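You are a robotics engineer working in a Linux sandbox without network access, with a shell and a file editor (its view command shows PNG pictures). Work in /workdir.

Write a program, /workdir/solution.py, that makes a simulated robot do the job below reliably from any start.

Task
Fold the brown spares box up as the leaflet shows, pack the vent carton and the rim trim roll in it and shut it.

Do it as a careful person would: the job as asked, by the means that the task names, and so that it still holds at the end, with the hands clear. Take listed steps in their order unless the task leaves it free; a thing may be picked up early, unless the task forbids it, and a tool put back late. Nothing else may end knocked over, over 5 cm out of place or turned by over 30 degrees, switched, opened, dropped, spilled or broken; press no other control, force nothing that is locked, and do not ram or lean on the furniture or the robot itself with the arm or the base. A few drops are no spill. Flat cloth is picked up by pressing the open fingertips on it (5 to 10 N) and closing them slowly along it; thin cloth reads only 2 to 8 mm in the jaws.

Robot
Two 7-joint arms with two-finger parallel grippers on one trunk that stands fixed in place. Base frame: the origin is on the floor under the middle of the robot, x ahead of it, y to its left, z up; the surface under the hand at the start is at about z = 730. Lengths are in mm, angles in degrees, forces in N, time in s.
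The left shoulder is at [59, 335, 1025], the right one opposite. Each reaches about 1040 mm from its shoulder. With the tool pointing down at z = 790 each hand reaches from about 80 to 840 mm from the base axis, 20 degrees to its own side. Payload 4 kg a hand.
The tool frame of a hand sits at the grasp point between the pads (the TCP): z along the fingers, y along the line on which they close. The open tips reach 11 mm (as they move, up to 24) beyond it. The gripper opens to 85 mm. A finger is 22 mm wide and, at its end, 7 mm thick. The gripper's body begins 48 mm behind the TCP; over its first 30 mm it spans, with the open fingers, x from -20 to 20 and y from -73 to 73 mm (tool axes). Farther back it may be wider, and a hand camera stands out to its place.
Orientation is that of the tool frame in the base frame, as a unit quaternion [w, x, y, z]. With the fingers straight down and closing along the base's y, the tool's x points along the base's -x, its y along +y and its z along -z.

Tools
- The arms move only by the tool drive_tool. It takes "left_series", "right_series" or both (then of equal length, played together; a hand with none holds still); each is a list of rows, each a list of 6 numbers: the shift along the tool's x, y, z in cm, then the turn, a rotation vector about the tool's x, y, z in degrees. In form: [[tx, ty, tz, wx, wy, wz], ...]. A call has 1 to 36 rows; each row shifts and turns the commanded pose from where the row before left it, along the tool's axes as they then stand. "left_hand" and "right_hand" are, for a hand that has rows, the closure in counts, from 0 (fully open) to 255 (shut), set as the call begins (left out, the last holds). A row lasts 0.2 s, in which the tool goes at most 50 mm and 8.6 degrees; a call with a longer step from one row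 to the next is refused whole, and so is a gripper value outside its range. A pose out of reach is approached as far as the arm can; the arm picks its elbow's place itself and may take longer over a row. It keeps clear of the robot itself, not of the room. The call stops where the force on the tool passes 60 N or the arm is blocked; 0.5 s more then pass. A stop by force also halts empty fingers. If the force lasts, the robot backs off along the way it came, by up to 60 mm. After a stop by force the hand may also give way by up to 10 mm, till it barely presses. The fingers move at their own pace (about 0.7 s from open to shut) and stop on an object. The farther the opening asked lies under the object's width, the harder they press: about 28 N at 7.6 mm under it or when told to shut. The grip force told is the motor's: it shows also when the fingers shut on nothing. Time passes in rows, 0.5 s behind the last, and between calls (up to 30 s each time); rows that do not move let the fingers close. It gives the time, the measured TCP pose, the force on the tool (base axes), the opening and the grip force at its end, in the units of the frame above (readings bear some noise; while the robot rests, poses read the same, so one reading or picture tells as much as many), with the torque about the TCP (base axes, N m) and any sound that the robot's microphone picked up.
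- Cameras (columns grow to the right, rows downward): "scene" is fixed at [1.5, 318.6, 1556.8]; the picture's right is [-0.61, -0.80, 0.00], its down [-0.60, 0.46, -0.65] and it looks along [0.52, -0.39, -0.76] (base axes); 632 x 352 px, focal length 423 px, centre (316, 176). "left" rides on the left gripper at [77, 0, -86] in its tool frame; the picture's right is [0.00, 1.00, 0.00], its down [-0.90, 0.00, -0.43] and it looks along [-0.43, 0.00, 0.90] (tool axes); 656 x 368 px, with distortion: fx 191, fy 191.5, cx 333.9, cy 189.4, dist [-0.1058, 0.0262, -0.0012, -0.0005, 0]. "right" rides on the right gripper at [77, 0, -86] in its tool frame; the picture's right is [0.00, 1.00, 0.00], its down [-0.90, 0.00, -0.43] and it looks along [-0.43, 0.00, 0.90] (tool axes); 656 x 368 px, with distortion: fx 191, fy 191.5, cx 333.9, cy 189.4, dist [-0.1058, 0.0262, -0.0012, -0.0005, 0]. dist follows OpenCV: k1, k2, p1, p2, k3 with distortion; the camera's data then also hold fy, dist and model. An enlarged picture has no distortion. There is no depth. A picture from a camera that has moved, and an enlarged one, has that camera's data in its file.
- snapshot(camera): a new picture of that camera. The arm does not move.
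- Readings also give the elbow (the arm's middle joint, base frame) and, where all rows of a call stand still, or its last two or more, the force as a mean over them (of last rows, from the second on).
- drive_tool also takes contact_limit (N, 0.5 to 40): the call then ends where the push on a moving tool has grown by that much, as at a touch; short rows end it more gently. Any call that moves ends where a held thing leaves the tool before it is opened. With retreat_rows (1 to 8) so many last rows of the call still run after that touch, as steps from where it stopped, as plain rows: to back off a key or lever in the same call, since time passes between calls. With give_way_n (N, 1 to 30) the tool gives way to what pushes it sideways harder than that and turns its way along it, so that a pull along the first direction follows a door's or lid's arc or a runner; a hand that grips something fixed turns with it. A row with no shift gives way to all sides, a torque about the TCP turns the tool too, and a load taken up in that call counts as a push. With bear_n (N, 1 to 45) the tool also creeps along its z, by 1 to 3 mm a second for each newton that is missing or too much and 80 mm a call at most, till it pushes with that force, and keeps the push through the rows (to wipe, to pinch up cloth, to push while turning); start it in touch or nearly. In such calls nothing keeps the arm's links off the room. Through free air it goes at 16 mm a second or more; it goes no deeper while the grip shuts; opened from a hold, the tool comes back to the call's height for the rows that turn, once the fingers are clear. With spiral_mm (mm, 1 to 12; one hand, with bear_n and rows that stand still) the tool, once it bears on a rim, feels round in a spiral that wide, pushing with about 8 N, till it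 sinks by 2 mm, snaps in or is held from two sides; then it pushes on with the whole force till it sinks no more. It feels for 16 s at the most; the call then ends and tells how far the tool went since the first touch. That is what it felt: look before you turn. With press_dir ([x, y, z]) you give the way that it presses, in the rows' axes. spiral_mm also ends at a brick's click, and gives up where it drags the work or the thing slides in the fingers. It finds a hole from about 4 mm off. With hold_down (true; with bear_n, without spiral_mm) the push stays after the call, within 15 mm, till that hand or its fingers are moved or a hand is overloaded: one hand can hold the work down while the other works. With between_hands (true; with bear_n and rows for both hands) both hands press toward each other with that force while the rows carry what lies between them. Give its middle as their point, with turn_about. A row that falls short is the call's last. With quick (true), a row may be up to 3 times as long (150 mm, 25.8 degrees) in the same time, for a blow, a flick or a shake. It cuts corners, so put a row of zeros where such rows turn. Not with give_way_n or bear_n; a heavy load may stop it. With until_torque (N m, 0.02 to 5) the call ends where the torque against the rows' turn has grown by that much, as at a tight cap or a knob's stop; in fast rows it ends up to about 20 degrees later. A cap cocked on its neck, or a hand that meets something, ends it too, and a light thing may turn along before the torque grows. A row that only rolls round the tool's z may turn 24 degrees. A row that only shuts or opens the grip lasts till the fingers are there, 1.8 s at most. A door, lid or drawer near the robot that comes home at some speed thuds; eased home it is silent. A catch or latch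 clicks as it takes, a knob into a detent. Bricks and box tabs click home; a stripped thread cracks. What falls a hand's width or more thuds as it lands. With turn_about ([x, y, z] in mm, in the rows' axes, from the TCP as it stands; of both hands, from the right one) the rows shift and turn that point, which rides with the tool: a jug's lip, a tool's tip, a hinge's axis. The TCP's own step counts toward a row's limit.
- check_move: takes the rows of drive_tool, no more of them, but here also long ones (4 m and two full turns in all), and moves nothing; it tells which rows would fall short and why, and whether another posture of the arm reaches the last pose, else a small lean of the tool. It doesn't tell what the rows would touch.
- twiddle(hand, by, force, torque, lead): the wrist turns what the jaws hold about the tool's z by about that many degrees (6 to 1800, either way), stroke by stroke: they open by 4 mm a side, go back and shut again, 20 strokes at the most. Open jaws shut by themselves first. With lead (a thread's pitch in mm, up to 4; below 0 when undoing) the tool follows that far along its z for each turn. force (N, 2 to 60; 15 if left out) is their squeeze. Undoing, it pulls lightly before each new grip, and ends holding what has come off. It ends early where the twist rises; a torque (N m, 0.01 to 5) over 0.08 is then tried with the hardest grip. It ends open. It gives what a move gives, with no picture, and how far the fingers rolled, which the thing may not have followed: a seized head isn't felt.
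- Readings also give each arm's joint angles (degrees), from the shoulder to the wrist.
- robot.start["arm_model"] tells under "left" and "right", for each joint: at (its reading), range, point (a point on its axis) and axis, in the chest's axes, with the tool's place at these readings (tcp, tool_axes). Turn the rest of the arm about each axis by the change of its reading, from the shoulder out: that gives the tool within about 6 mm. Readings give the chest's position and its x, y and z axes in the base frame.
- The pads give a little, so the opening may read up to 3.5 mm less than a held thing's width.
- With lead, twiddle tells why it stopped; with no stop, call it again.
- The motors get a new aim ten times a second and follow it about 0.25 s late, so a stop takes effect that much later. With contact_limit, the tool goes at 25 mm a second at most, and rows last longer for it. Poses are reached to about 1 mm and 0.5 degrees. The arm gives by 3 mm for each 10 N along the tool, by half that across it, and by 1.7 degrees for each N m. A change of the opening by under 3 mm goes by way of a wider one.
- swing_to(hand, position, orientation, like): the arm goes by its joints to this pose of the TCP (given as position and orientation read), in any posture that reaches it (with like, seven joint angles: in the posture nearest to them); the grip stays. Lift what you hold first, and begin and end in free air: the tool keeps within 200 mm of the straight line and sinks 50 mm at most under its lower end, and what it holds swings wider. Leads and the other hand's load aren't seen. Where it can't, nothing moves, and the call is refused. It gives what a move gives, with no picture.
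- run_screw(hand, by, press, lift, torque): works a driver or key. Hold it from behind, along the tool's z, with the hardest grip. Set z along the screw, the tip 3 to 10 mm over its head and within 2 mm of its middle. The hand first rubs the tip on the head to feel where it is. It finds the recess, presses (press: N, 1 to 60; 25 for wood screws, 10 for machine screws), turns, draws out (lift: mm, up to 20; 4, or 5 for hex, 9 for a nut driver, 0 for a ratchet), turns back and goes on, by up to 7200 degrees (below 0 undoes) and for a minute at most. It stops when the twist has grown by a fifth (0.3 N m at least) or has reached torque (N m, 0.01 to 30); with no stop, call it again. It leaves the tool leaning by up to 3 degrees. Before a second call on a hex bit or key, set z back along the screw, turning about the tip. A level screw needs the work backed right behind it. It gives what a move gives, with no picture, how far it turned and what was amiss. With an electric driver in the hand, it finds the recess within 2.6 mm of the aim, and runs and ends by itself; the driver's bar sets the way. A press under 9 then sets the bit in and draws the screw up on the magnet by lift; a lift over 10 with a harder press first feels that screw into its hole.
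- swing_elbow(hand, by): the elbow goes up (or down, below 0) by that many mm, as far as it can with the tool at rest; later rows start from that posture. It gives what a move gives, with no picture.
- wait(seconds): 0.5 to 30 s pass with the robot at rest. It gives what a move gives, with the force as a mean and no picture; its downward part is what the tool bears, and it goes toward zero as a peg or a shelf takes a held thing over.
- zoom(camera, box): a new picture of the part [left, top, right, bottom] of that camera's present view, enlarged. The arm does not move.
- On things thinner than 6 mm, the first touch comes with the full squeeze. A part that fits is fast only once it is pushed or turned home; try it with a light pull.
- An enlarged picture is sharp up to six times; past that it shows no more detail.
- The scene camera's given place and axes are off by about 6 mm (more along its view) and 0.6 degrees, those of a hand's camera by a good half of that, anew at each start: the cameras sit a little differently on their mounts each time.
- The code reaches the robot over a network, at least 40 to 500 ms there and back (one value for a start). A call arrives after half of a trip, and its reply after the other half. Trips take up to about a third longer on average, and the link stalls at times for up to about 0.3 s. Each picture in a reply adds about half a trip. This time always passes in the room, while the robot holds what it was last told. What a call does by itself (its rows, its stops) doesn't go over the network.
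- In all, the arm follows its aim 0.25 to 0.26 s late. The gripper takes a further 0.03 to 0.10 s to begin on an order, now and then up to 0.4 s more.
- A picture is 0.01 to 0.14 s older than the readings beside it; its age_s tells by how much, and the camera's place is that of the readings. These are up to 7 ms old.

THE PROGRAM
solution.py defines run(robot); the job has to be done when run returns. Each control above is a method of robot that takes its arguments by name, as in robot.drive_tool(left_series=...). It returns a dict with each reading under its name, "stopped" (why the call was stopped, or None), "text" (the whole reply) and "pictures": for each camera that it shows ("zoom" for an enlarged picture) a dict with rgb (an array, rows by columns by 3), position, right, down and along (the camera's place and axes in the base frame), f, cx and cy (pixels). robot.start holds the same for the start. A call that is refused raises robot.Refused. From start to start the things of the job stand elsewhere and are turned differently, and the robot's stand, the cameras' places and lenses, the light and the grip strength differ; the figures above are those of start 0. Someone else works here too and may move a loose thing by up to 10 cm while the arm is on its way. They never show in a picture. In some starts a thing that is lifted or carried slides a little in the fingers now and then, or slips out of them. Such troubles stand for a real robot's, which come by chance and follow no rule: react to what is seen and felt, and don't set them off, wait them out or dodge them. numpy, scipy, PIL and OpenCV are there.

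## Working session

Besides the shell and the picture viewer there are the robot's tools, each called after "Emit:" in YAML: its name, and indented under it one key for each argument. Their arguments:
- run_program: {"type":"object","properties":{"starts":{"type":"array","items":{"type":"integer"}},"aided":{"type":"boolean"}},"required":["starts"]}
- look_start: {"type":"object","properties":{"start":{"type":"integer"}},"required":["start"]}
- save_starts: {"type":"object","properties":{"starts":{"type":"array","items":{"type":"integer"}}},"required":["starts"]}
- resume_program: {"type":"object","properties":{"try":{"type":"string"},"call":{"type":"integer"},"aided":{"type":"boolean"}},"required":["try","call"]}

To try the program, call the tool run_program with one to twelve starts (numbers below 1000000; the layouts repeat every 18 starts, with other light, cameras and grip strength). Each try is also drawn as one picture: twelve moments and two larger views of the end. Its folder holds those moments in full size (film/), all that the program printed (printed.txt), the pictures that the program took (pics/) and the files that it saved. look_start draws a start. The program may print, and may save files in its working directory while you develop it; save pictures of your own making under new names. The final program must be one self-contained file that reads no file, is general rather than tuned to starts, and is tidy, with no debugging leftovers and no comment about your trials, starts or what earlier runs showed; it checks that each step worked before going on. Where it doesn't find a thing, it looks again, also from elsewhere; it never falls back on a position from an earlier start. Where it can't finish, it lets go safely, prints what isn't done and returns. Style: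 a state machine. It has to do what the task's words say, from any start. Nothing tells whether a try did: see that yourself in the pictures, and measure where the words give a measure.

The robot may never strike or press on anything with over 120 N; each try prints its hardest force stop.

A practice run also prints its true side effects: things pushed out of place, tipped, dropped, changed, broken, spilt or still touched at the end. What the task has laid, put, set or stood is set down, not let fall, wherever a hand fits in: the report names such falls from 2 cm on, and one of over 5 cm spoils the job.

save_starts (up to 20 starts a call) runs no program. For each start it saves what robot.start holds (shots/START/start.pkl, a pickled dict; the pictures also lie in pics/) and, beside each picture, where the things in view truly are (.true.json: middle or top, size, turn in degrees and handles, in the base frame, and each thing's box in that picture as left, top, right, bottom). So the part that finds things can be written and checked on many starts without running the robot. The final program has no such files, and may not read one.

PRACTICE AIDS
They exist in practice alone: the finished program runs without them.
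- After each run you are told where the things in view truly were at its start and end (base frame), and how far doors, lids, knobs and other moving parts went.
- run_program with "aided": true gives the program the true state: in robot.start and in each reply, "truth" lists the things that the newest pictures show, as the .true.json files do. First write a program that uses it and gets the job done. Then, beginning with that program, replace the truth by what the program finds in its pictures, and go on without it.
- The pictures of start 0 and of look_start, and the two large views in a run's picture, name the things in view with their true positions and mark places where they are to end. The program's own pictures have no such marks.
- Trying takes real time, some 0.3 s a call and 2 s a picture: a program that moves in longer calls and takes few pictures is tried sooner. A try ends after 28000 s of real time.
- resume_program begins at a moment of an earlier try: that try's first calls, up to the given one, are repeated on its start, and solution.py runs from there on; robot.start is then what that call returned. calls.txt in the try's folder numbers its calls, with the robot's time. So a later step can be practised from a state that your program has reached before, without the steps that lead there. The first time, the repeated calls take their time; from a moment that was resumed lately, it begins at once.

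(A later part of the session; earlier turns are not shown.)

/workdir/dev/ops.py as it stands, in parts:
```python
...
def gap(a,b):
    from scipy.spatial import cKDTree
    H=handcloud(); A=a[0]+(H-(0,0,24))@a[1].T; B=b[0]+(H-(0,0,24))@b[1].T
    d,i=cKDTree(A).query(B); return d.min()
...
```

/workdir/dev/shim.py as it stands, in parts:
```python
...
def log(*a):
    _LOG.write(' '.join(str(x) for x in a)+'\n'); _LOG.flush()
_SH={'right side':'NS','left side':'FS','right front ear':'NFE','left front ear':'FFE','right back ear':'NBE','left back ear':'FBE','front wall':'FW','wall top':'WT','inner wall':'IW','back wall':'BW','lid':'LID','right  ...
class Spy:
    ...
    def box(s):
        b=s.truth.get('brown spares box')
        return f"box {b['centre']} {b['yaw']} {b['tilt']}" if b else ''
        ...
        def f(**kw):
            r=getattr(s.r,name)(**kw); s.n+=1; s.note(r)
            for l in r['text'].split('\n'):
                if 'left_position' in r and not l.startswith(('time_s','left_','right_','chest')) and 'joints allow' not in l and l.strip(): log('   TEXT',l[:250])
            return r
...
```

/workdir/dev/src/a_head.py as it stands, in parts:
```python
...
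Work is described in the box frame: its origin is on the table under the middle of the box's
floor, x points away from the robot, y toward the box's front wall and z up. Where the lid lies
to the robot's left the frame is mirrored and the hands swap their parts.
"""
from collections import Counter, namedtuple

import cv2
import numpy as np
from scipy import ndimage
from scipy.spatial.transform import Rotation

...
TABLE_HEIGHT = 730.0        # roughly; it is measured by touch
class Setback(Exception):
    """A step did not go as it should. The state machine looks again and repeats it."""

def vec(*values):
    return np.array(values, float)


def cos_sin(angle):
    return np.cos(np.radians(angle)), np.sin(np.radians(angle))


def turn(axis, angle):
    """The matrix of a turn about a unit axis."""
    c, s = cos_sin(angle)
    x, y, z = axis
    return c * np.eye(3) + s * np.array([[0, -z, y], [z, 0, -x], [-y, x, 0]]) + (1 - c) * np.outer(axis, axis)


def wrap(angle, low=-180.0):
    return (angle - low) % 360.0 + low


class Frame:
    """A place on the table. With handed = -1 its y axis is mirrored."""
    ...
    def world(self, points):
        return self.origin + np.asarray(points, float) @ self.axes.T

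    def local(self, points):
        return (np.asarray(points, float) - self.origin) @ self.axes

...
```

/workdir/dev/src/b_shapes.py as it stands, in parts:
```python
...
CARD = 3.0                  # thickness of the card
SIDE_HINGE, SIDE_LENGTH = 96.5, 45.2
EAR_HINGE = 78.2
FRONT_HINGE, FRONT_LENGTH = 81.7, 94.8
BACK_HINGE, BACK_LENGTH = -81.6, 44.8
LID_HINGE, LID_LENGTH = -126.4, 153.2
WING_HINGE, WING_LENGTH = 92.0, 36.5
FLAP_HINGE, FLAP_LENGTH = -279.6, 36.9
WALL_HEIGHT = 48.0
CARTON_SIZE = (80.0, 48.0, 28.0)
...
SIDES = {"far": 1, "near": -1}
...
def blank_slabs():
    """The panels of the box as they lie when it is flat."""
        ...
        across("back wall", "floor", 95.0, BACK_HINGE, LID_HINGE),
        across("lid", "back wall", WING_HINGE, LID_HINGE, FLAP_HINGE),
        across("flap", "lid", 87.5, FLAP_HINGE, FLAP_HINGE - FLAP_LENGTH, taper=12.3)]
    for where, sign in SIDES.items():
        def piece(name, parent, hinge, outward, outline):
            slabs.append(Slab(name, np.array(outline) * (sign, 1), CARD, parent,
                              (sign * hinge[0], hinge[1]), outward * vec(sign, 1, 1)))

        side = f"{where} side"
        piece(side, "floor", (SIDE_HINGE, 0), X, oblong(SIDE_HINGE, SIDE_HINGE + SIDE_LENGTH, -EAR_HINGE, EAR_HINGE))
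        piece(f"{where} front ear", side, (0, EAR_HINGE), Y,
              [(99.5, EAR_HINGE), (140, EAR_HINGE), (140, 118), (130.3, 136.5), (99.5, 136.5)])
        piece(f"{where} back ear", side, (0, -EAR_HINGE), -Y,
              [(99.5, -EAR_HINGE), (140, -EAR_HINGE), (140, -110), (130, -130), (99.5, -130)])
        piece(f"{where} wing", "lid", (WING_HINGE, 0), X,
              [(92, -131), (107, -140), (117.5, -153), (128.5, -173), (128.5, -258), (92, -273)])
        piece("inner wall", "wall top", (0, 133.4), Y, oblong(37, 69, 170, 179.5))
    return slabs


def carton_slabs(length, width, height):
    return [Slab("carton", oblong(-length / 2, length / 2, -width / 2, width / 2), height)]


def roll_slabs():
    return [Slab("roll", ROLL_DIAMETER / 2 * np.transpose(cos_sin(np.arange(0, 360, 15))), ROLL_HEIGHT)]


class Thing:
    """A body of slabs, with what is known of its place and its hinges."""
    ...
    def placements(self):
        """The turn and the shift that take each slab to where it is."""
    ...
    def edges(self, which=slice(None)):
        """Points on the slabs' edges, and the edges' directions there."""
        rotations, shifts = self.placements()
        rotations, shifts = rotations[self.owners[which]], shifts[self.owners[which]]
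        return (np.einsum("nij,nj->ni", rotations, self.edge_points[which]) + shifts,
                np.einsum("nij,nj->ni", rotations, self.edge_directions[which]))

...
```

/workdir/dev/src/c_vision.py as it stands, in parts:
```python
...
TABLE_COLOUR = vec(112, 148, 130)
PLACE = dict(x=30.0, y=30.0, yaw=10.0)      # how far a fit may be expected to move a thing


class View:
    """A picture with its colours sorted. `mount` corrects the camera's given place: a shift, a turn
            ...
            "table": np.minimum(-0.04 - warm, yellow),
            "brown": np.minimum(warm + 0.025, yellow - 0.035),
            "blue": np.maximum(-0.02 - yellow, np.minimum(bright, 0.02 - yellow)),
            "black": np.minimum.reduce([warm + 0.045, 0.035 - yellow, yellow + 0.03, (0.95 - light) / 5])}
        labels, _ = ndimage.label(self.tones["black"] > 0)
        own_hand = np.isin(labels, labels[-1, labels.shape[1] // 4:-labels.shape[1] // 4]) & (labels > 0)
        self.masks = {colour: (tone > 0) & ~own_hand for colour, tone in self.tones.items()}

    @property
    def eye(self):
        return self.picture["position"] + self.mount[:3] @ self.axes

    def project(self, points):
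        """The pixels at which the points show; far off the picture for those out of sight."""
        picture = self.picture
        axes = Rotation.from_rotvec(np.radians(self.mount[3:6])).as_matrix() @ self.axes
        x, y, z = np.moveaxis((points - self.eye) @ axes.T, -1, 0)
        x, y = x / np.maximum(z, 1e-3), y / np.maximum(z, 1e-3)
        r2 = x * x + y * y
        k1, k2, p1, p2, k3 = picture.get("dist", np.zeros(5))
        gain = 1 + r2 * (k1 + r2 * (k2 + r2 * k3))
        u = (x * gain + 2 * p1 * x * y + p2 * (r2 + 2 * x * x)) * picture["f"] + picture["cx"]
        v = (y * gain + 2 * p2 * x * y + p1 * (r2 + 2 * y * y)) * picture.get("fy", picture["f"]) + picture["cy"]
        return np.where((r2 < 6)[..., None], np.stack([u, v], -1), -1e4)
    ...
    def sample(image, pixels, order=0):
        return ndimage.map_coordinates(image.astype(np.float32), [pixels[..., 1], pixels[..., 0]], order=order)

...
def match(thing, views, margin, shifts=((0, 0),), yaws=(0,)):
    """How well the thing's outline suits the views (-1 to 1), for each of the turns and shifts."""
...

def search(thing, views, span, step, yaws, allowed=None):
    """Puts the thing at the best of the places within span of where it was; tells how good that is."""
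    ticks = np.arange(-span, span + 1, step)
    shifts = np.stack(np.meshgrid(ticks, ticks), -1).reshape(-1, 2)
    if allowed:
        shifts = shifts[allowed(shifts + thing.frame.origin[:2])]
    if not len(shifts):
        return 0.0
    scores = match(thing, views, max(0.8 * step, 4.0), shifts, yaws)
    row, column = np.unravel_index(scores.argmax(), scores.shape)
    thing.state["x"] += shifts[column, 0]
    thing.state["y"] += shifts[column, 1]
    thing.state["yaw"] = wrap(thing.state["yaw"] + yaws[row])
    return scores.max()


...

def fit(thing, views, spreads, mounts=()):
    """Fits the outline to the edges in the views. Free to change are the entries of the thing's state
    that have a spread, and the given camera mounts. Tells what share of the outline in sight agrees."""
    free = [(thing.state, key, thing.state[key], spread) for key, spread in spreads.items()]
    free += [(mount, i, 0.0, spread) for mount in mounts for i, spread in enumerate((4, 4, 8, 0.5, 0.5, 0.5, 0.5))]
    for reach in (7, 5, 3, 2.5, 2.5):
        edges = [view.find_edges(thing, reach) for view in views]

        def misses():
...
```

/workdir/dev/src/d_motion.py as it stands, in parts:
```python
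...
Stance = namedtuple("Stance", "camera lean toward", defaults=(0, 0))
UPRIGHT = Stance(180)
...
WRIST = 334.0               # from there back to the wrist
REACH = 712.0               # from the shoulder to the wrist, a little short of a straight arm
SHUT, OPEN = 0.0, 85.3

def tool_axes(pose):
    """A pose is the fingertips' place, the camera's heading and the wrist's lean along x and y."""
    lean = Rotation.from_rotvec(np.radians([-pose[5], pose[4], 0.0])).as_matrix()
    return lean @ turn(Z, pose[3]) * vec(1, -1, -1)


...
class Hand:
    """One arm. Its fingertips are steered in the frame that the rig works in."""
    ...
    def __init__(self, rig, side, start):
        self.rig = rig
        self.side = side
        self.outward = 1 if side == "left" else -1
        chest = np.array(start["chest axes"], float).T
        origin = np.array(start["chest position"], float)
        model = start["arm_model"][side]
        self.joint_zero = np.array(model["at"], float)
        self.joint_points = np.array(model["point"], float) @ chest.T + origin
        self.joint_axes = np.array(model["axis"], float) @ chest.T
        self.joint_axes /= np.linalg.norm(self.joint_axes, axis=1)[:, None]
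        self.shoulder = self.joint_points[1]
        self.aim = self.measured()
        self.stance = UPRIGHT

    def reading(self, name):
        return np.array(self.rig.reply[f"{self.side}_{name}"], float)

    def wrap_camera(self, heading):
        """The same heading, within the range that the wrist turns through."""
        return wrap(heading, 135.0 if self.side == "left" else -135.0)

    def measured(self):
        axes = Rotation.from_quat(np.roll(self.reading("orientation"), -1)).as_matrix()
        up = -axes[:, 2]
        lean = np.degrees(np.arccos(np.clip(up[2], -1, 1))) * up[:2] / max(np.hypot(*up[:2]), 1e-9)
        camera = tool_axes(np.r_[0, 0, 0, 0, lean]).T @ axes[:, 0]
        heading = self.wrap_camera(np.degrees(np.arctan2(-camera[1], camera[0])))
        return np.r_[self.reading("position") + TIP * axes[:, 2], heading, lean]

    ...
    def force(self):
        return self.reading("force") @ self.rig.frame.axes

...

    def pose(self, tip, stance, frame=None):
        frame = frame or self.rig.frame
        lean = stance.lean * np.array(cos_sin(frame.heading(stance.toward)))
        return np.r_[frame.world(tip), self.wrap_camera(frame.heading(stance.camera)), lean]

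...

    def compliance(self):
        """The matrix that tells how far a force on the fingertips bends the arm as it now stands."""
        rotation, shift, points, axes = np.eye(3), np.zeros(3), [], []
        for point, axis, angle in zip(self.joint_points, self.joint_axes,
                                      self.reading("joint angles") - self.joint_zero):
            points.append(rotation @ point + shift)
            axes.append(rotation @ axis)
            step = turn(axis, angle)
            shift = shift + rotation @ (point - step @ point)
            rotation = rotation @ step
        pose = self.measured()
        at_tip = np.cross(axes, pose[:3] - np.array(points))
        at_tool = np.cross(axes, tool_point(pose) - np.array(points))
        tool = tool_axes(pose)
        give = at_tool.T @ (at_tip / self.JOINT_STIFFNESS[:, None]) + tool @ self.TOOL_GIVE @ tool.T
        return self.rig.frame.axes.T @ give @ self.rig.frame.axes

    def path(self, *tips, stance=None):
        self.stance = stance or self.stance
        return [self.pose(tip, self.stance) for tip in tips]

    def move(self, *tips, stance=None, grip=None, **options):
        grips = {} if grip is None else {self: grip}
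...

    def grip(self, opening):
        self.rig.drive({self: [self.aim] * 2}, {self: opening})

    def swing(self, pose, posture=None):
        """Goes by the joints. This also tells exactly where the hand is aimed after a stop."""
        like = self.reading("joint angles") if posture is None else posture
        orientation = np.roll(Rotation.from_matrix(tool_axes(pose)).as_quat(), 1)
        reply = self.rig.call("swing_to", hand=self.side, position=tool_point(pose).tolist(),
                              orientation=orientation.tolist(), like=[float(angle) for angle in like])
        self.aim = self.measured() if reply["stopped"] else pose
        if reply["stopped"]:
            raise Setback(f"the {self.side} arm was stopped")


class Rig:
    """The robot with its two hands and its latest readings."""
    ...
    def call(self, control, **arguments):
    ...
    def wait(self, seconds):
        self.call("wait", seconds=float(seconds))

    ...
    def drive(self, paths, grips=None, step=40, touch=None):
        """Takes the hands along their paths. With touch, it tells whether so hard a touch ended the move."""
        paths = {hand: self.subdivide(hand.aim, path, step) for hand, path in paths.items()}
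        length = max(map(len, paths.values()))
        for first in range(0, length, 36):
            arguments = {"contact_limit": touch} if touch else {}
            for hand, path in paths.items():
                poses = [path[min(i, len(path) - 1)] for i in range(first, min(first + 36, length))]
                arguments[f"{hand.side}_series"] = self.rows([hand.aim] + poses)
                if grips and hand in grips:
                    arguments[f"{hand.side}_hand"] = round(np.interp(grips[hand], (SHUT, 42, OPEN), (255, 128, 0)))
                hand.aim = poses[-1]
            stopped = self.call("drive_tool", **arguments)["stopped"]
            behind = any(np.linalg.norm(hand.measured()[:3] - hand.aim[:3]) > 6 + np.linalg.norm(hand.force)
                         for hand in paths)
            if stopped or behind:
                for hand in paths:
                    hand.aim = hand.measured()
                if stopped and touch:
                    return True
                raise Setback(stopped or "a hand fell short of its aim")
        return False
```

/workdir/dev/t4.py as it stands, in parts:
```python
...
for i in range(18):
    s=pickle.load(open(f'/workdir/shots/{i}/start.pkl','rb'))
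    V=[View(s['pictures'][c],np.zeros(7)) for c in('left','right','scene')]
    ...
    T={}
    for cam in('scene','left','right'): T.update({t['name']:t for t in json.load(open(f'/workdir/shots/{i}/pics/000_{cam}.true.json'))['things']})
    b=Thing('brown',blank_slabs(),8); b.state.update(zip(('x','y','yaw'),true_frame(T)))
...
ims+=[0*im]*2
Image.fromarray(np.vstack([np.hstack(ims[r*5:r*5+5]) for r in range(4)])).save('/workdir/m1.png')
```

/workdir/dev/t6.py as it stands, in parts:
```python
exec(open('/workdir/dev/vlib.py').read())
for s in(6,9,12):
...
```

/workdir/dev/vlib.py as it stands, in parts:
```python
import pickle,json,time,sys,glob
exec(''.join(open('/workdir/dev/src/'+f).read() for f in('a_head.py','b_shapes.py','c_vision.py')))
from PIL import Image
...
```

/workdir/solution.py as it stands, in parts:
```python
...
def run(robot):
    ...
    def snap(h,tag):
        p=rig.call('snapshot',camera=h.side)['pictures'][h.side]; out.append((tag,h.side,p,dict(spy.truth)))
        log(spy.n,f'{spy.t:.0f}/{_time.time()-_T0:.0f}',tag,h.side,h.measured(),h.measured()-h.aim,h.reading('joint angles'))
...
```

```bash
cd /workdir; python3 - <<'E'
p='dev/src/c_vision.py'; s=open(p).read()
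a=s.index('def search(thing'); b=s.index('def fit(thing')
s=s[:a]+'''def search(thing, views, span, step, yaws, allowed=None, count=1):
    """The likeliest states of the thing within span of where it was, the best first."""
    ticks = np.arange(-span, span + 1, step)
    shifts = np.stack(np.meshgrid(ticks, ticks), -1).reshape(-1, 2)
    if allowed:
        shifts = shifts[allowed(shifts + thing.frame.origin[:2])]
    if not len(shifts):
        return []
    scores = match(thing, views, max(0.8 * step, 4.0), shifts, yaws)
    states = []
    for row in np.argsort(-scores.max(axis=1))[:count]:
        x, y = thing.frame.origin[:2] + shifts[scores[row].argmax()]
        states.append(dict(thing.state, x=x, y=y, yaw=wrap(thing.state["yaw"] + yaws[row])))
    return states


'''+s[b:]
s+='''def locate(thing, views, spreads, span, step, yaws, allowed=None):
    """Finds the thing where it was or else within span of there. Tells whether it was found."""
    before = dict(thing.state)
    if fit(thing, views, spreads) > FOUND + 0.15:
        return True
    thing.state = dict(before)
    best, best_state = FOUND, None
    for thing.state in [dict(before)] + search(thing, views, span, step, yaws, allowed, count=5):
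        thing.state = search(thing, views, step, step / 4, np.arange(-8, 9, 2) if len(yaws) > 1 else yaws)[0]
        agreement = fit(thing, views, spreads)
        if agreement > best:
            best, best_state = agreement, thing.state
    thing.state = best_state or before
    return best_state is not None


def read_hinge(thing, views, name, angles):
    """Sets a hinge to the angle that suits the views best. It stays as expected where they can't tell."""
    expected = thing.state[name]
    scores = []
    for thing.state[name] in angles:
        scores.append(match(thing, views, 4.0)[0, 0] - abs(thing.state[name] - expected) / 4000)
    thing.state[name] = float(angles[np.argmax(scores)])


class TableMap:
    """The table seen from above: where its top is, and what other things stand on it."""

    CELL = 4.0
    CORNER = vec(100, -700)
    SIZE = (220, 350)

    def __init__(self, views, height):
        cells = np.moveaxis(np.indices(self.SIZE), 0, -1) * self.CELL + self.CORNER
        points = np.dstack([cells, np.full(self.SIZE, height)])
        bare = np.any([view.sample(view.masks["table"], view.project(points)) for view in views], axis=0)
        labels, _ = ndimage.label(ndimage.binary_opening(bare, iterations=2))
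        areas = np.bincount(labels.ravel())
        self.bare = (labels > 0) & (areas[labels] > 1500)
        if not self.bare.any():
            raise Setback("the table is not in sight")
        self.top = self.fill(np.argwhere(self.bare))
        self.inside = ndimage.distance_transform_edt(np.pad(self.top, 1))[1:-1, 1:-1] * self.CELL
        self.inside -= ndimage.distance_transform_edt(~self.top) * self.CELL
        self.clear = None

    def fill(self, cells):
        hull = cv2.convexHull(np.round(cells[:, ::-1]).astype(np.int32))
        return cv2.fillConvexPoly(np.zeros(self.SIZE, np.uint8), hull, 1) > 0

    def mark_obstacles(self, things):
        """Whatever hides the table, besides these things, is to be kept clear of."""
        blocked = self.top & ~self.bare
        for thing in things:
            for corners, rotation, shift in zip(thing.corners, *thing.placements()):
                footprint = self.fill(((corners @ rotation.T + shift)[:, :2] - self.CORNER) / self.CELL)
                blocked &= ndimage.distance_transform_edt(~footprint) * self.CELL > 12 + corners[:, 2].max()
        blocked = ndimage.binary_opening(blocked, iterations=4)
        self.clear = ndimage.distance_transform_edt(~blocked) * self.CELL if blocked.any() else self.inside * 0 + 500

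    def read(self, image, points):
        cells = (np.asarray(points)[..., :2] - self.CORNER) / self.CELL
        return ndimage.map_coordinates(image, np.moveaxis(cells, -1, 0), order=1, mode="nearest")

    def from_edge(self, points):
        return self.read(self.inside, points)

    def from_obstacles(self, points):
        return self.read(self.clear, points)


'''
s=s.replace('''PLACE = dict(x=30.0, y=30.0, yaw=10.0)      # how far a fit may be expected to move a thing
''','''PLACE = dict(x=30.0, y=30.0, yaw=10.0)      # how far a fit may be expected to move a thing
FOUND = 0.6                                 # the share of a thing's outline that has to agree
''')
open(p,'w').write(s)

p='dev/src/d_motion.py'; s=open(p).read()
s=s.replace('''REACH = 712.0               # from the shoulder to the wrist, a little short of a straight arm
''','''REACH = (275.0, 712.0)      # how near to and how far from its shoulder a wrist goes with ease
''')
a=s.index('    def pose(self, tip'); b=s.index('    def compliance')
s=s[:a]+'''    def strain(self, tips, stance, frame):
        """How far the wrist would be out of easy reach with the fingertips at these places (base frame)."""
        lean = stance.lean * np.array(cos_sin(frame.heading(stance.toward)))
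        arm = tips - WRIST * tool_axes(np.r_[0, 0, 0, 0, lean])[:, 2] - self.shoulder
        length = np.linalg.norm(arm, axis=-1, keepdims=True)
        level = np.maximum(np.sum(arm[..., :2] ** 2, axis=-1, keepdims=True), 1.0)
        return arm[..., :2] * length * (length - np.clip(length, *REACH)) / level

    def pose(self, tip, stance, frame=None):
        """The pose for that place and stance; the hand leans a little more where its reach asks for it."""
        frame = frame or self.rig.frame
        tip = frame.world(tip)
        relief = np.clip(-self.strain(tip, stance, frame) / WRIST, -0.3, 0.3)
        lean = stance.lean * np.array(cos_sin(frame.heading(stance.toward))) + np.degrees(relief)
        return np.r_[tip + 9 * np.linalg.norm(relief) * Z, self.wrap_camera(frame.heading(stance.camera)), lean]

'''+s[b:]
s=s.replace('''        self.stance = UPRIGHT

''','''        self.stance = UPRIGHT
        self.adrift = False

''',1)
s=s.replace('''        self.aim = self.measured() if reply["stopped"] else pose
        if reply["stopped"]:
''','''        self.adrift = bool(reply["stopped"])
        self.aim = self.measured() if self.adrift else pose
        if self.adrift:
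''')
s=s.replace('''                    hand.aim = hand.measured()
''','''                    hand.aim, hand.adrift = hand.measured(), True
''')
s=s.replace('''    def grip(self, opening):
''','''    def sink(self, *tips, limit=6.0):
        """Goes where nothing should be in the way, gently enough to stop if something is."""
        if self.move(*tips, touch=limit):
            raise Setback(f"the {self.side} hand met something")

    def lift_off(self, height):
        """The path that takes the load off the fingertips without dragging them, and then rises."""
        tip = self.measured()[:3]
        return [np.r_[tip + rise * Z, self.aim[3:]] for rise in (3, max(3, height - self.tip[2]))]

    def grip(self, opening):
''')
s=s.replace('''    @property
    def opening(self):
        return float(self.reading("gripper_width"))
''','''    @property
    def opening(self):
        return float(self.reading("gripper_width"))

    @property
    def holding(self):
        return self.opening > 1.5 and self.reading("grasp_force") > 5
''')
open(p,'w').write(s)

p='dev/src/a_head.py'; s=open(p).read()
s=s.replace('''from scipy.spatial.transform''','''from scipy.spatial import cKDTree
from scipy.spatial.transform''').replace("from collections import Counter, namedtuple\n","from collections import Counter, namedtuple\nfrom functools import partial\n")
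s=s.replace('''def vec(*values):''','''class Misplaced(Setback):
    """The box or an item does not lie where the work needs it."""


def vec(*values):''')
open(p,'w').write(s)
E
cat > dev/src/e_bench.py <<'E'
# ---------------------------------------------------------------------------------------------
# Keeping track of the things and moving them about
# ---------------------------------------------------------------------------------------------

# The front hand works at the front wall's end of the box, the rear hand at the lid's end.
FRONT, REAR = 1, -1
HOME = {FRONT: vec(20, 130, 230), REAR: vec(20, -170, 230)}
PINNING = {FRONT: Stance(180, 30, 90), REAR: Stance(180, 30, 270)}
LENGTHWISE = Stance(270)
TUCKING = Stance(270, 10, 0)
ANCHORING = Stance(270, 84, 90)

# The places that are hardest to reach, and the room that the fingers need round the blank.
FOLDING_REACH = [(end, (sign * x, y, z), stance) for sign in (1, -1) for end, x, y, z, stance in (
    (REAR, 160, -22, 0, UPRIGHT), (REAR, 138, -92, 14, UPRIGHT), (FRONT, 138, 92, 14, UPRIGHT),
    (REAR, 146, -235, 0, UPRIGHT), (FRONT, 62, -205, 3, PINNING[FRONT]), (FRONT, 0, 50, 60, UPRIGHT))]
SHUTTING_REACH = [(REAR, (18, 90, 110), TUCKING), (REAR, (10, -290, 120), LENGTHWISE),
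                  (FRONT, (-18, 74, 59), ANCHORING)]
FINGER_ROOM = np.array([(x, y, 0) for x, y in (
    (152, -22), (-152, -22), (140, -235), (-140, -235), (0, 190), (0, -335), (140, 120), (-140, 120))], float)
HAND_ROOM = np.array([(185, y, 0) for y in (-260, -180, -100, -20, 60, 120)], float)

# Points on an open hand: toward its camera, along its jaws and above its fingertips.
HAND_SHAPE = np.array([(along, sign * across, up) for sign in (1, -1) for along, across, up in (
    (11, 50, 13), (-11, 50, 13), (0, 60, 40), (20, 73, 72), (-20, 73, 72), (60, 16, 107), (99, 16, 107),
    (-55, 20, 114), (80, 47, 160))], float)


class Bench:
    """What is known of the table and the things on it, and the ways to shift them."""

    def __init__(self, robot):
        self.rig = Rig(robot)
        self.mounts = {hand: np.zeros(7) for hand in self.rig.hands}
        self.box = Thing("brown", blank_slabs(), 8.0)
        self.carton = Thing("blue", carton_slabs(*CARTON_SIZE), 4.0)
        self.roll = Thing("black", roll_slabs(), 5.0)
        self.loose_items = [self.carton, self.roll]
        self.loose_hinges = set()
        self.height = TABLE_HEIGHT
        self.table = None
        self.place = None       # where the box is to lie
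        self.hand = {}

    # --- looking

    def views(self, *hands):
        return [View(self.rig.call("snapshot", camera=hand.side)["pictures"][hand.side], self.mounts[hand])
                for hand in hands or self.rig.hands]

    def survey(self, attempt):
        """Finds the table, the box and the items from high up, each attempt from another place."""
        rig = self.rig
        x, y = ((470, 200), (400, 260), (520, 150))[attempt % 3]
        rig.frame = Frame(0, 0, self.height)
        rig.drive({hand: [np.r_[hand.aim[:2], max(hand.aim[2], self.height + 350), hand.aim[3:]],
                          np.r_[420, hand.outward * np.clip(hand.outward * hand.aim[1], 120, 400),
                                self.height + 370, hand.aim[3:]]] for hand in rig.hands},
                  dict.fromkeys(rig.hands, SHUT))
        for hand in rig.hands:
            hand.swing(hand.pose((x, y * hand.outward, 390), UPRIGHT), Hand.POSTURE)
        views = self.views()
        self.table = TableMap(views, self.height)
        self.box.state.update(x=450.0, y=-100.0, yaw=0.0, handed=1)
        if not locate(self.box, views, PLACE, 360, 18, np.arange(0, 360, 10), self.on_table):
            raise Setback("the box is not to be seen")
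        if abs(self.box.state["yaw"]) > 90:
            self.box.state.update(yaw=wrap(self.box.state["yaw"] + 180), handed=-1)
        for item in self.loose_items:
            item.state.update(x=450.0, y=100.0)
            if not self.locate_item(item, views, 450):
                raise Setback(f"the {item.slabs[0].name} is not to be seen")
        self.table.mark_obstacles([self.box] + self.loose_items)
        self.hand = dict(zip((FRONT, REAR), rig.hands[::self.box.state["handed"]]))
        self.place = self.choose_place(FOLDING_REACH)
        rig.frame = self.box.frame

    def on_table(self, points):
        return self.table.from_edge(points) > 0

    def locate_item(self, item, views, span):
        if item is self.roll:
            return locate(item, views, dict(x=30.0, y=30.0), span, 8, [0], self.on_table)
        return locate(item, views, PLACE, span, 8, np.arange(0, 180, 15), self.on_table)

    def follow_box(self, views, hinges=None):
        """Brings the box's place up to date, and reads the named hinges among the given angles."""
        spreads = dict(PLACE, **dict.fromkeys(self.loose_hinges, 6.0))
        if not locate(self.box, views, spreads, 144, 12, np.arange(-30, 31, 6)):
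            raise Setback("the box is not to be seen")
        for name, angles in (hinges or {}).items():
            read_hinge(self.box, views, name, angles)
        if hinges:
            fit(self.box, views, dict(spreads, **dict.fromkeys(hinges, 6.0)))
        self.rig.frame = self.box.frame

    def go_home(self, frame=None):
        rig = self.rig
        paths = {hand: [hand.pose(HOME[end], UPRIGHT, frame or self.place)] for end, hand in self.hand.items()}
        if any(np.abs(path[0] - hand.aim).max() > 2 or hand.opening > 2 for hand, path in paths.items()):
            rig.drive(paths, dict.fromkeys(rig.hands, SHUT))
        for hand in rig.hands:
            hand.stance = UPRIGHT
            if hand.adrift:
                hand.swing(hand.aim)

    def look_round(self):
        self.go_home()
        views = self.views()
        self.follow_box(views)
        for item in self.loose_items:
            self.locate_item(item, views, 128)

    def check_place(self):
        """Looks whether the box lies at its place with nothing in the way."""
        self.look_round()
        if self.off_place() > 18 or any(self.in_the_way(item, [self.box.frame], 12) for item in self.loose_items):
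            raise Misplaced("the things are not where the work needs them")

    def off_place(self):
        ends = [(0, 150, 0), (0, -250, 0)]
        return np.linalg.norm(self.box.frame.world(ends) - self.place.world(ends), axis=1).max()

    def feel_table(self):
        """Measures the table's height by a touch on the box's floor."""
        self.go_home()
        hand = self.hand[FRONT if self.box.state["y"] * self.box.state["handed"] > 0 else REAR]
        other = self.hand[REAR] if hand is self.hand[FRONT] else self.hand[FRONT]
        self.follow_box(self.views())
        aside = self.rig.frame.world((0, 0, 230)) + 260 * other.outward * Y
        self.rig.drive({hand: hand.path((0, 0, 40), stance=UPRIGHT), other: other.path(self.rig.frame.local(aside))})
        if not hand.move((0, 0, -30), touch=4):
            raise Setback("the table was not felt")
        hand.move(hand.aimed_tip - 3 * Z)
        lowest = hand.measured()[2] - 9 * np.radians(np.linalg.norm(hand.aim[4:]))
        hand.move((0, 0, 80))
        spot = self.box.frame.origin
        self.follow_box(self.views(other))
        if np.abs(self.box.frame.local(spot)[:2]).max() > 60:
            raise Setback("the box was not under the finger")
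        self.height = self.place.origin[2] = lowest - CARD
        for thing in [self.box] + self.loose_items:
            thing.state["z"] = self.height

    def calibrate(self):
        """Finds how the hand cameras sit on their mounts, from views of the blank with the wrists turned."""
        views, places = [], []
        for twist, shift in ((0, (0, 0, 0)), (90, (-40, -60, -50)), (180, (-80, -20, -30))):
            self.rig.drive({hand: [hand.pose(HOME[end] + shift, Stance(180 + end * twist), self.place)]
                            for end, hand in self.hand.items()})
            views += self.views()
            self.follow_box(views[-2:])
            places.append(self.box.frame.origin)
        self.go_home()
        if np.ptp(places, axis=0).max() > 25:
            raise Setback("the box moved between the views")
        agreement = [fit(self.box, views, PLACE, self.mounts.values()) for _ in range(2)][-1]
        if agreement < 0.85:
            for mount in self.mounts.values():
                mount[:] = 0
            raise Setback("the views of the box do not agree")

    # --- planning

    def choose_place(self, reaches):
        """The place for the box that the hands reach best, with room round it and few items to move."""
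        handed, origin = self.box.state["handed"], self.box.frame.origin
        square = Frame(0, 0, 0, 0, handed)
        places = np.array([(x, y, self.height) for x in range(340, 640, 10) for y in range(-320, 321, 10)], float)

        def strain(reaches):
            return np.max([np.linalg.norm(self.hand[end].strain(places + square.world(tip), stance, square), axis=1)
                           for end, tip, stance in reaches], axis=0)

        support = self.table.from_edge(places[:, None] + square.world(FINGER_ROOM)).min(axis=1)
        room = self.table.from_obstacles(places[:, None] + square.world(np.r_[HAND_ROOM, FINGER_ROOM])).min(axis=1)
        costs = ((strain(reaches) / 25) ** 2 + 0.7 * (strain(SHUTTING_REACH) > 0)
                 + (np.maximum(12 - support, 0) / 8) ** 2 + (np.maximum(30 - room, 0) / 20) ** 2 + 50 * (room < 3)
                 + np.linalg.norm(places - origin, axis=1) / 500)
        outline = square.world(self.box.frame.local(self.box.edges()[0]))[:, :2]
        taken = cKDTree(np.r_[outline, square.world(FINGER_ROOM)[:, :2]])
        for item in self.loose_items:
            gaps, _ = taken.query(item.edges()[0][::4, :2] - places[:, None, :2], distance_upper_bound=60)
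            costs += (gaps.min(axis=1) < 25) + np.maximum(45 - gaps.min(axis=1), 0) / 150
        return Frame(*places[costs.argmin()], 0.0, handed)

    def box_way(self):
        """The frames through which the box goes from where it lies to its place."""
        here = self.box.frame
        count = 2 + int(self.off_place() / 8)
        return [Frame(*origin, yaw, here.handed) for origin, yaw in
                zip(np.linspace(here.origin, self.place.origin, count), np.linspace(here.yaw, 0, count))]

    def ground_taken(self, frames):
        points = self.box.frame.local(self.box.edges()[0])
        return cKDTree(np.vstack([frame.world(points) for frame in frames] + [frames[-1].world(FINGER_ROOM)])[:, :2])

    def in_the_way(self, item, frames, margin):
        return self.ground_taken(frames).query(item.edges()[0][:, :2])[0].min() < margin

    def hand_room(self, tips, heading, item):
        """The room round the open, upright hand at these places, when it is there for that item."""
        points = np.asarray(tips)[..., None, :] + HAND_SHAPE @ turn(Z, heading).T
        others = np.vstack([thing.edges()[0] for thing in [self.box] + self.loose_items if thing is not item])
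        others = np.vstack([others[others[:, 2] > self.height + 8], 1e4 * Z])
        return np.minimum(cKDTree(others).query(points)[0],
                          self.table.from_obstacles(points) + 0.15 * HAND_SHAPE[:, 2]).min(axis=-1)

    def parking_place(self, item, frames):
        hand = self.rig.left
        places = np.array([(x, y, self.height) for x in range(240, 800, 10) for y in range(-100, 600, 10)], float)
        half = np.ptp(item.corners[0], axis=0)[:2] / 2
        rim = places[:, None, :2] + half * np.array([(x, y) for x in (-1, 0, 1) for y in (-1, 0, 1)])
        gaps = self.ground_taken(frames).query(rim, distance_upper_bound=60)[0].min(axis=1)
        usable = (gaps > 20) & (self.table.from_edge(rim).min(axis=1) > 15)
        usable &= (self.hand_room(places, 180, item) > 18) & (self.table.from_obstacles(places) > 60)
        usable &= (places - self.place.origin) @ Y > 0
        for other in self.loose_items:
            usable &= (other is item) | (np.linalg.norm(places - other.frame.origin, axis=1) > 95)
        if not usable.any():
            raise Setback(f"there is no room to put the {item.slabs[0].name} aside")
        costs = (np.linalg.norm(places - item.frame.origin, axis=1) + 4 * np.maximum(45 - gaps, 0)
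                 + 3 * np.maximum(60 - self.table.from_edge(rim).min(axis=1), 0)
                 + 5 * np.linalg.norm(hand.strain(places, UPRIGHT, Frame(0, 0, 0)), axis=1))
        return places[usable][costs[usable].argmin()]

    # --- moving things

    def arrange(self, reaches):
        """Puts aside what is in the way and brings the box to the best place for the work."""
        self.look_round()
        self.place = self.choose_place(reaches)
        for item in self.loose_items:
            if self.in_the_way(item, self.box_way(), 8) or self.in_the_way(item, [self.place], 20):
                spot = self.parking_place(item, self.box_way())
                self.pick_up(item, 34)
                self.put_down(item, [spot], 34)
                self.look_round()
        for _ in range(4):
            if self.off_place() < 8:
                return
            if any(self.in_the_way(item, self.box_way()[1:], 3) for item in self.loose_items):
                raise Misplaced("an item is in the box's way")
            (self.pull_box if self.box.state["inner wall"] > 80 else self.drag_box)()
            self.look_round()
        raise Setback("the box does not follow the fingers")

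    def drag_box(self):
        """Slides the box with one finger pressed on its floor and one on its lid."""
        rig, way = self.rig, self.box_way()
        spots = {FRONT: vec(0, 30, CARD), REAR: vec(0, -245, CARD)}

        def paths(frames, offsets):
            return {hand: [hand.pose(spots[end] + offsets[end], PINNING[end], frame) for frame in frames]
                    for end, hand in self.hand.items()}

        rig.drive(paths(way[:1], dict.fromkeys(spots, 70 * Z)))
        if rig.drive(paths(way[:1], dict.fromkeys(spots, 9 * Z)), touch=6):
            raise Setback("a finger met something above the box")
        pressed = {end: -hand.compliance() @ (12 * Z) for end, hand in self.hand.items()}
        rig.drive(paths(way[:1], pressed), step=6)
        if min(hand.force[2] for hand in rig.hands) < 5:
            raise Setback("a finger did not find the box")
        self.follow_box(self.views())
        if np.linalg.norm(self.box.frame.origin - way[0].origin) > 12:
            raise Misplaced("the box has moved")
        rig.drive(paths(way, pressed))
        rig.drive({hand: hand.lift_off(80) for hand in rig.hands})
        self.box.state.update(x=self.place.origin[0], y=self.place.origin[1], yaw=0.0)

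    def pull_box(self):
        """Slides the box by its finished front wall."""
        hand, way = self.hand[FRONT], self.box_way()
        hold = vec(0, 78.3, 33)
        hand.move(hold + 40 * Z, stance=UPRIGHT, grip=40)
        self.follow_box(self.views())
        hand.move(hold + 30 * Z)
        hand.sink(hold)
        hand.grip(SHUT)
        if not 6 < hand.opening < 14:
            raise Setback("the front wall is not between the fingers")
        rear = self.hand[REAR]
        self.rig.drive({hand: [hand.pose(hold, UPRIGHT, frame) for frame in way],
                        rear: [rear.pose(HOME[REAR], UPRIGHT, frame) for frame in way]})
        self.box.state.update(x=self.place.origin[0], y=self.place.origin[1], yaw=0.0)
        self.rig.frame = self.box.frame
        hand.grip(30)
        hand.move(hold + 60 * Z)

    def pick_up(self, item, clearance):
        """Takes the item in the left hand and lifts it so high above the table."""
        rig, hand = self.rig, self.rig.left
        rig.frame = Frame(0, 0, self.height)
        rig.right.move((self.place.origin[0], min(self.place.origin[1] - 280, -300), 260), stance=UPRIGHT)
        for height in (max(hand.tip[2], 220), 60, 60):
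            before = item.frame.origin
            headings = np.arange(180, 450, 30) if item is self.roll else (item.state["yaw"] - 165) % 180 + vec(165, 345)
            heading = max(headings[headings < 455], key=lambda heading: (
                min(self.hand_room(before, heading, item), 25) - (heading - 180) / 40))
            spot = rig.frame.local(before)
            hand.move(spot * (1, 1, 0) + height * Z, stance=Stance(heading), grip=OPEN)
            if not self.locate_item(item, self.views(hand), 128):
                raise Setback(f"the {item.slabs[0].name} is not to be seen")
            if np.linalg.norm(item.frame.origin - before) > 30:
                raise Misplaced(f"the {item.slabs[0].name} has moved")
            if height == 60 and np.linalg.norm(item.frame.origin - before) < 5:
                break
        spot = rig.frame.local(item.frame.origin) + 2 * Z
        hand.move(spot + 35 * Z)
        hand.sink(spot)
        width = np.ptp(item.corners[0][:, 1])
        hand.grip(width - 12)
        if not hand.holding or abs(hand.opening - width) > 7:
            raise Setback(f"the {item.slabs[0].name} is not between the fingers")
        hand.move(spot * (1, 1, 0) + (clearance + 2) * Z, step=15)

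    def put_down(self, item, route, clearance, yaw=0.0):
        """Carries the item along the route (base frame) and sets it down on what lies at its end."""
        rig, hand = self.rig, self.rig.left
        width = np.ptp(item.corners[0][:, 1])
        spot = rig.frame.local(route[-1]) + 2 * Z
        hand.move(*(rig.frame.local(point) * (1, 1, 0) + (clearance + 2) * Z for point in route),
                  stance=Stance(180 + yaw), step=20)
        if not hand.holding or abs(hand.opening - width) > 12:
            raise Setback(f"the {item.slabs[0].name} slipped from the fingers")
        hand.move(spot - 4 * Z, touch=4)
        if hand.tip[2] > spot[2] + 16:
            raise Setback(f"the {item.slabs[0].name} met something on its way down")
        hand.grip(width + 14)
        item.state.update(x=route[-1][0], y=route[-1][1], z=route[-1][2], yaw=yaw)
        hand.move(spot + 70 * Z, step=20)
        hand.move(spot * (1, 1, 0) + 230 * Z)

    def let_go(self):
        """Sets down what is held, and lifts both hands clear."""
        rig = self.rig
        rig.frame = Frame(0, 0, self.height)
        for hand in rig.hands:
            if hand.holding:
                if hand.opening > 15:
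                    rig.drive({hand: [np.r_[hand.aim[:2], self.height - 2, hand.aim[3:]]]}, touch=4)
                hand.grip(min(hand.opening + 25, OPEN))
        for hand in sorted(rig.hands, key=lambda hand: -hand.tip[2]):
            rig.drive({hand: hand.lift_off(230)}, step=25)


E
cat > dev/src/f_job.py <<'E'
# ---------------------------------------------------------------------------------------------
# The job
# ---------------------------------------------------------------------------------------------

PAD = 11.0                  # half the width of a finger
PADS = 6.5                  # half the thickness of the two shut fingers at their tips


def lid_point(wall, lid, distance):
    """A point on the lid's outer face, so far from its hinge; both angles count from the table."""
    (c, s), (cl, sl) = cos_sin(wall), cos_sin(lid)
    return vec(0, BACK_HINGE - BACK_LENGTH * c - distance * cl - CARD / 2 * sl,
               CARD / 2 + BACK_LENGTH * s + distance * sl - CARD / 2 * cl)


def flap_point(gape, fold, distance):
    """A point on the flap's outer face, with the back wall upright and the lid so far from shut."""
    (c, s), (cf, sf) = cos_sin(gape), cos_sin(gape - fold)
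    return vec(0, BACK_HINGE + LID_LENGTH * c + distance * cf - CARD / 2 * sf,
               CARD / 2 + BACK_LENGTH + LID_LENGTH * s + distance * sf + CARD / 2 * cf)


class Job(Bench):
    """The state machine. Each step is a state; 'arrange' and 'recover' lead back to the step at hand."""

    TRIES = 4               # for each step
    ARRANGEMENTS = 10       # in all

    def __init__(self, robot):
        super().__init__(robot)
        self.steps = {
            "find the things": lambda: self.survey(self.setbacks["find the things"]),
            "feel the table": self.feel_table,
            "calibrate the cameras": self.calibrate,
            "fold the far side": partial(self.fold_side, "far"),
            "fold the near side": partial(self.fold_side, "near"),
            "fold the back ears": partial(self.fold_ears, "back"),
            "fold the front ears": partial(self.fold_ears, "front"),
            "roll the front wall": self.roll_front_wall,
            "lock the front wall": self.lock_front_wall,
            "fold the far wing": partial(self.fold_wing, "far"),
            "fold the near wing": partial(self.fold_wing, "near"),
            "fold the flap": self.fold_flap,
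            "raise the back wall": self.raise_back_wall,
            "pack the vent carton": partial(self.pack, self.carton),
            "pack the rim trim roll": partial(self.pack, self.roll),
            "shut the lid": self.shut_lid}
        self.to_do = list(self.steps)
        self.setbacks = Counter()
        self.pinned = None

    def run(self):
        state = self.to_do[0]
        while state != "end":
            try:
                state = self.enter(state)
            except Setback as setback:
                print(f"{state}: {setback}")
                state = self.after(state, setback)
        print("Not done: " + ", ".join(self.to_do) if self.to_do else "The box is packed and shut.")

    def enter(self, state):
        """Does the work of a state and names the next one."""
        if state in ("recover", "give up"):
            self.let_go()
            if state == "give up":
                return "end"
        elif state == "arrange":
            self.let_go()
            self.arrange(FOLDING_REACH if self.loose_items else SHUTTING_REACH)
        else:
            self.steps[state]()
            self.to_do.remove(state)
        return self.to_do[0] if self.to_do else "end"

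    def after(self, state, setback):
        if state == "give up":
            return "end"
        misplaced = isinstance(setback, Misplaced)
        counter, limit = ("arrange", self.ARRANGEMENTS) if misplaced else (self.to_do[0], self.TRIES)
        self.setbacks[counter] += 1
        if self.setbacks[counter] >= limit:
            return "give up"
        return "arrange" if misplaced else "recover"

    # --- holding the box down

    def pin(self, end, x, y, force, against=(0, 0)):
        """Presses the box on the table with one hand, braced against a push. Returns the other hand."""
        holder, worker = self.hand[end], self.hand[-end]
        spot = vec(x, y, CARD)
        self.rig.drive({holder: holder.path(spot + 70 * Z, stance=PINNING[end]),
                        worker: worker.path((20, y - end * 230, 210), stance=UPRIGHT)})
        holder.sink(spot + 9 * Z)
        holder.move(spot + 3 * Z, spot - holder.compliance() @ vec(*against, force), step=7)
        self.pinned = holder, holder.tip, worker.aimed_tip
        meant = self.rig.frame.world(spot)
        self.follow_box(self.views(worker))
        if np.linalg.norm(self.rig.frame.world(spot) - meant) > 8:
            raise Misplaced("the box has moved")
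        if holder.force[2] < force / 2:
            raise Setback("the finger does not hold the box")
        self.pinned = holder, holder.tip, worker.aimed_tip
        return worker

    def follow_pin(self):
        """Shifts the box frame by as much as the pinning finger has been pushed along."""
        holder, tip, waiting = self.pinned
        shift = self.rig.frame.axes @ (holder.tip - tip)
        self.box.state["x"] += shift[0]
        self.box.state["y"] += shift[1]
        self.rig.frame = self.box.frame

    def inspect(self, worker, hinges):
        worker.move(self.pinned[2])
        self.follow_box(self.views(worker), hinges)

    def unpin(self):
        holder = self.pinned[0]
        self.rig.drive({holder: holder.lift_off(90)}, step=20)

    # --- folding

    def set_against_edge(self, hand, edge, outward, push):
        """Puts the fingertips on the table and presses them against the edge of a flat panel."""
        hand.move(edge + 7 * outward + 70 * Z)
        hand.sink(edge + 7 * outward + 6 * Z)
        give = hand.compliance()
        hand.move(edge + 7 * outward - 1.5 * Z, edge - give @ (push * outward + 3.5 * Z), step=6)
        if hand.force @ outward < push / 2.5:
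            raise Setback("the finger slid over the panel's edge")
        return give

    def fold_panel(self, hand, name, hinge, outward, length, angle, press, dwell):
        """Folds a short panel up and over to that angle, and holds it there while the crease sets."""
        def at(angle, radius, up=0.0):
            c, s = cos_sin(angle)
            return hinge + (radius * c + PAD) * outward + (radius * s + up) * Z

        def load(angle, radial, across=3.0):
            c, s = cos_sin(angle)
            return give @ ((radial * c + across * s) * outward + (radial * s - across * c) * Z)

        def reached():
            x, z = (hand.tip - hinge) @ outward - PAD, hand.tip[2] - CARD / 2
            return np.degrees(np.arctan2(z, x))

        rest, radius = self.box.state[name], length - 7
        if rest < 15:
            # The flat panel is lifted by the friction on its edge; then the finger fits under it.
            give = self.set_against_edge(hand, at(0, length), outward, 17)
            hand.move(*(at(a, length, -0.5) - load(a, 16) for a in (10, 20, 30, 35)))
            hand.move(at(25, length + 12), at(0, length + 10, 1))
            self.follow_pin()
        else:
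            start = at(rest, length) * (1, 1, 0) + 12 * outward + max(1.0, rest / 4) * Z
            hand.move(start * (1, 1, 0) + 70 * Z)
            hand.sink(start)
            give = hand.compliance()
        sweep = [(0, at(0, length, 1) - load(0, 4, 0)), (5, at(5, length, -2) - load(5, 7, 0))]
        sweep += [(a, at(a, length, -5) - load(a, 6)) for a in (15, 25, 35, 45)]
        sweep += [(a, at(a, radius) - load(a, 0, 4)) for a in range(60, min(angle, 135) + 1, 15)]
        hand.move(*(point for a, point in sweep if a >= rest - 15), step=12)
        hand.move(at(angle, radius, 2) - give @ (press * Z + 2 * outward), step=5)
        for _ in range(3):
            if reached() > angle - 1.5:
                break
            hand.move(hand.aimed_tip + 1.2 * (at(angle, radius) - at(reached(), radius)), step=5)
        if dwell:
            self.rig.wait(dwell)
        hand.move(*(at(a, radius, 6) for a in np.arange(angle - 5, 89, -15)),
                  at(70, length + 5, 8), at(0, length - 10, 75))
        self.box.state[name] = 0.55 * angle
        self.loose_hinges.add(name)
        self.inspect(hand, {name: np.arange(0, 116, 5)})
        return self.box.state[name]

    def fold_to(self, hand, name, hinge, outward, length, least, folds):
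        """Folds the panel, harder each time, until it stays at the least angle."""
        self.follow_box(self.views(hand), {name: np.arange(0, 116, 5)}) if self.setbacks[self.to_do[0]] else None
        for fold in folds:
            if self.box.state[name] >= least or self.fold_panel(hand, name, hinge, outward, length, *fold) >= least:
                return self.unpin()
        raise Setback(f"the {name} does not stay up")

    def fold_side(self, where):
        sign = SIDES[where]
        self.check_place()
        hand = self.pin(FRONT, -62 * sign, 20, 38, against=(-8 * sign, 0))
        self.fold_to(hand, f"{where} side", vec(sign * SIDE_HINGE, -15, 0), sign * X, SIDE_LENGTH, 77,
                     [(142, 10, 18), (148, 14, 20), (155, 16, 20)])

    def fold_ears(self, which):
        end = FRONT if which == "front" else REAR
        self.check_place()
        hand = self.pin(-end, 0, -42 * end, 28)
        for where, sign in SIDES.items():
            def at(angle, height=14.0):
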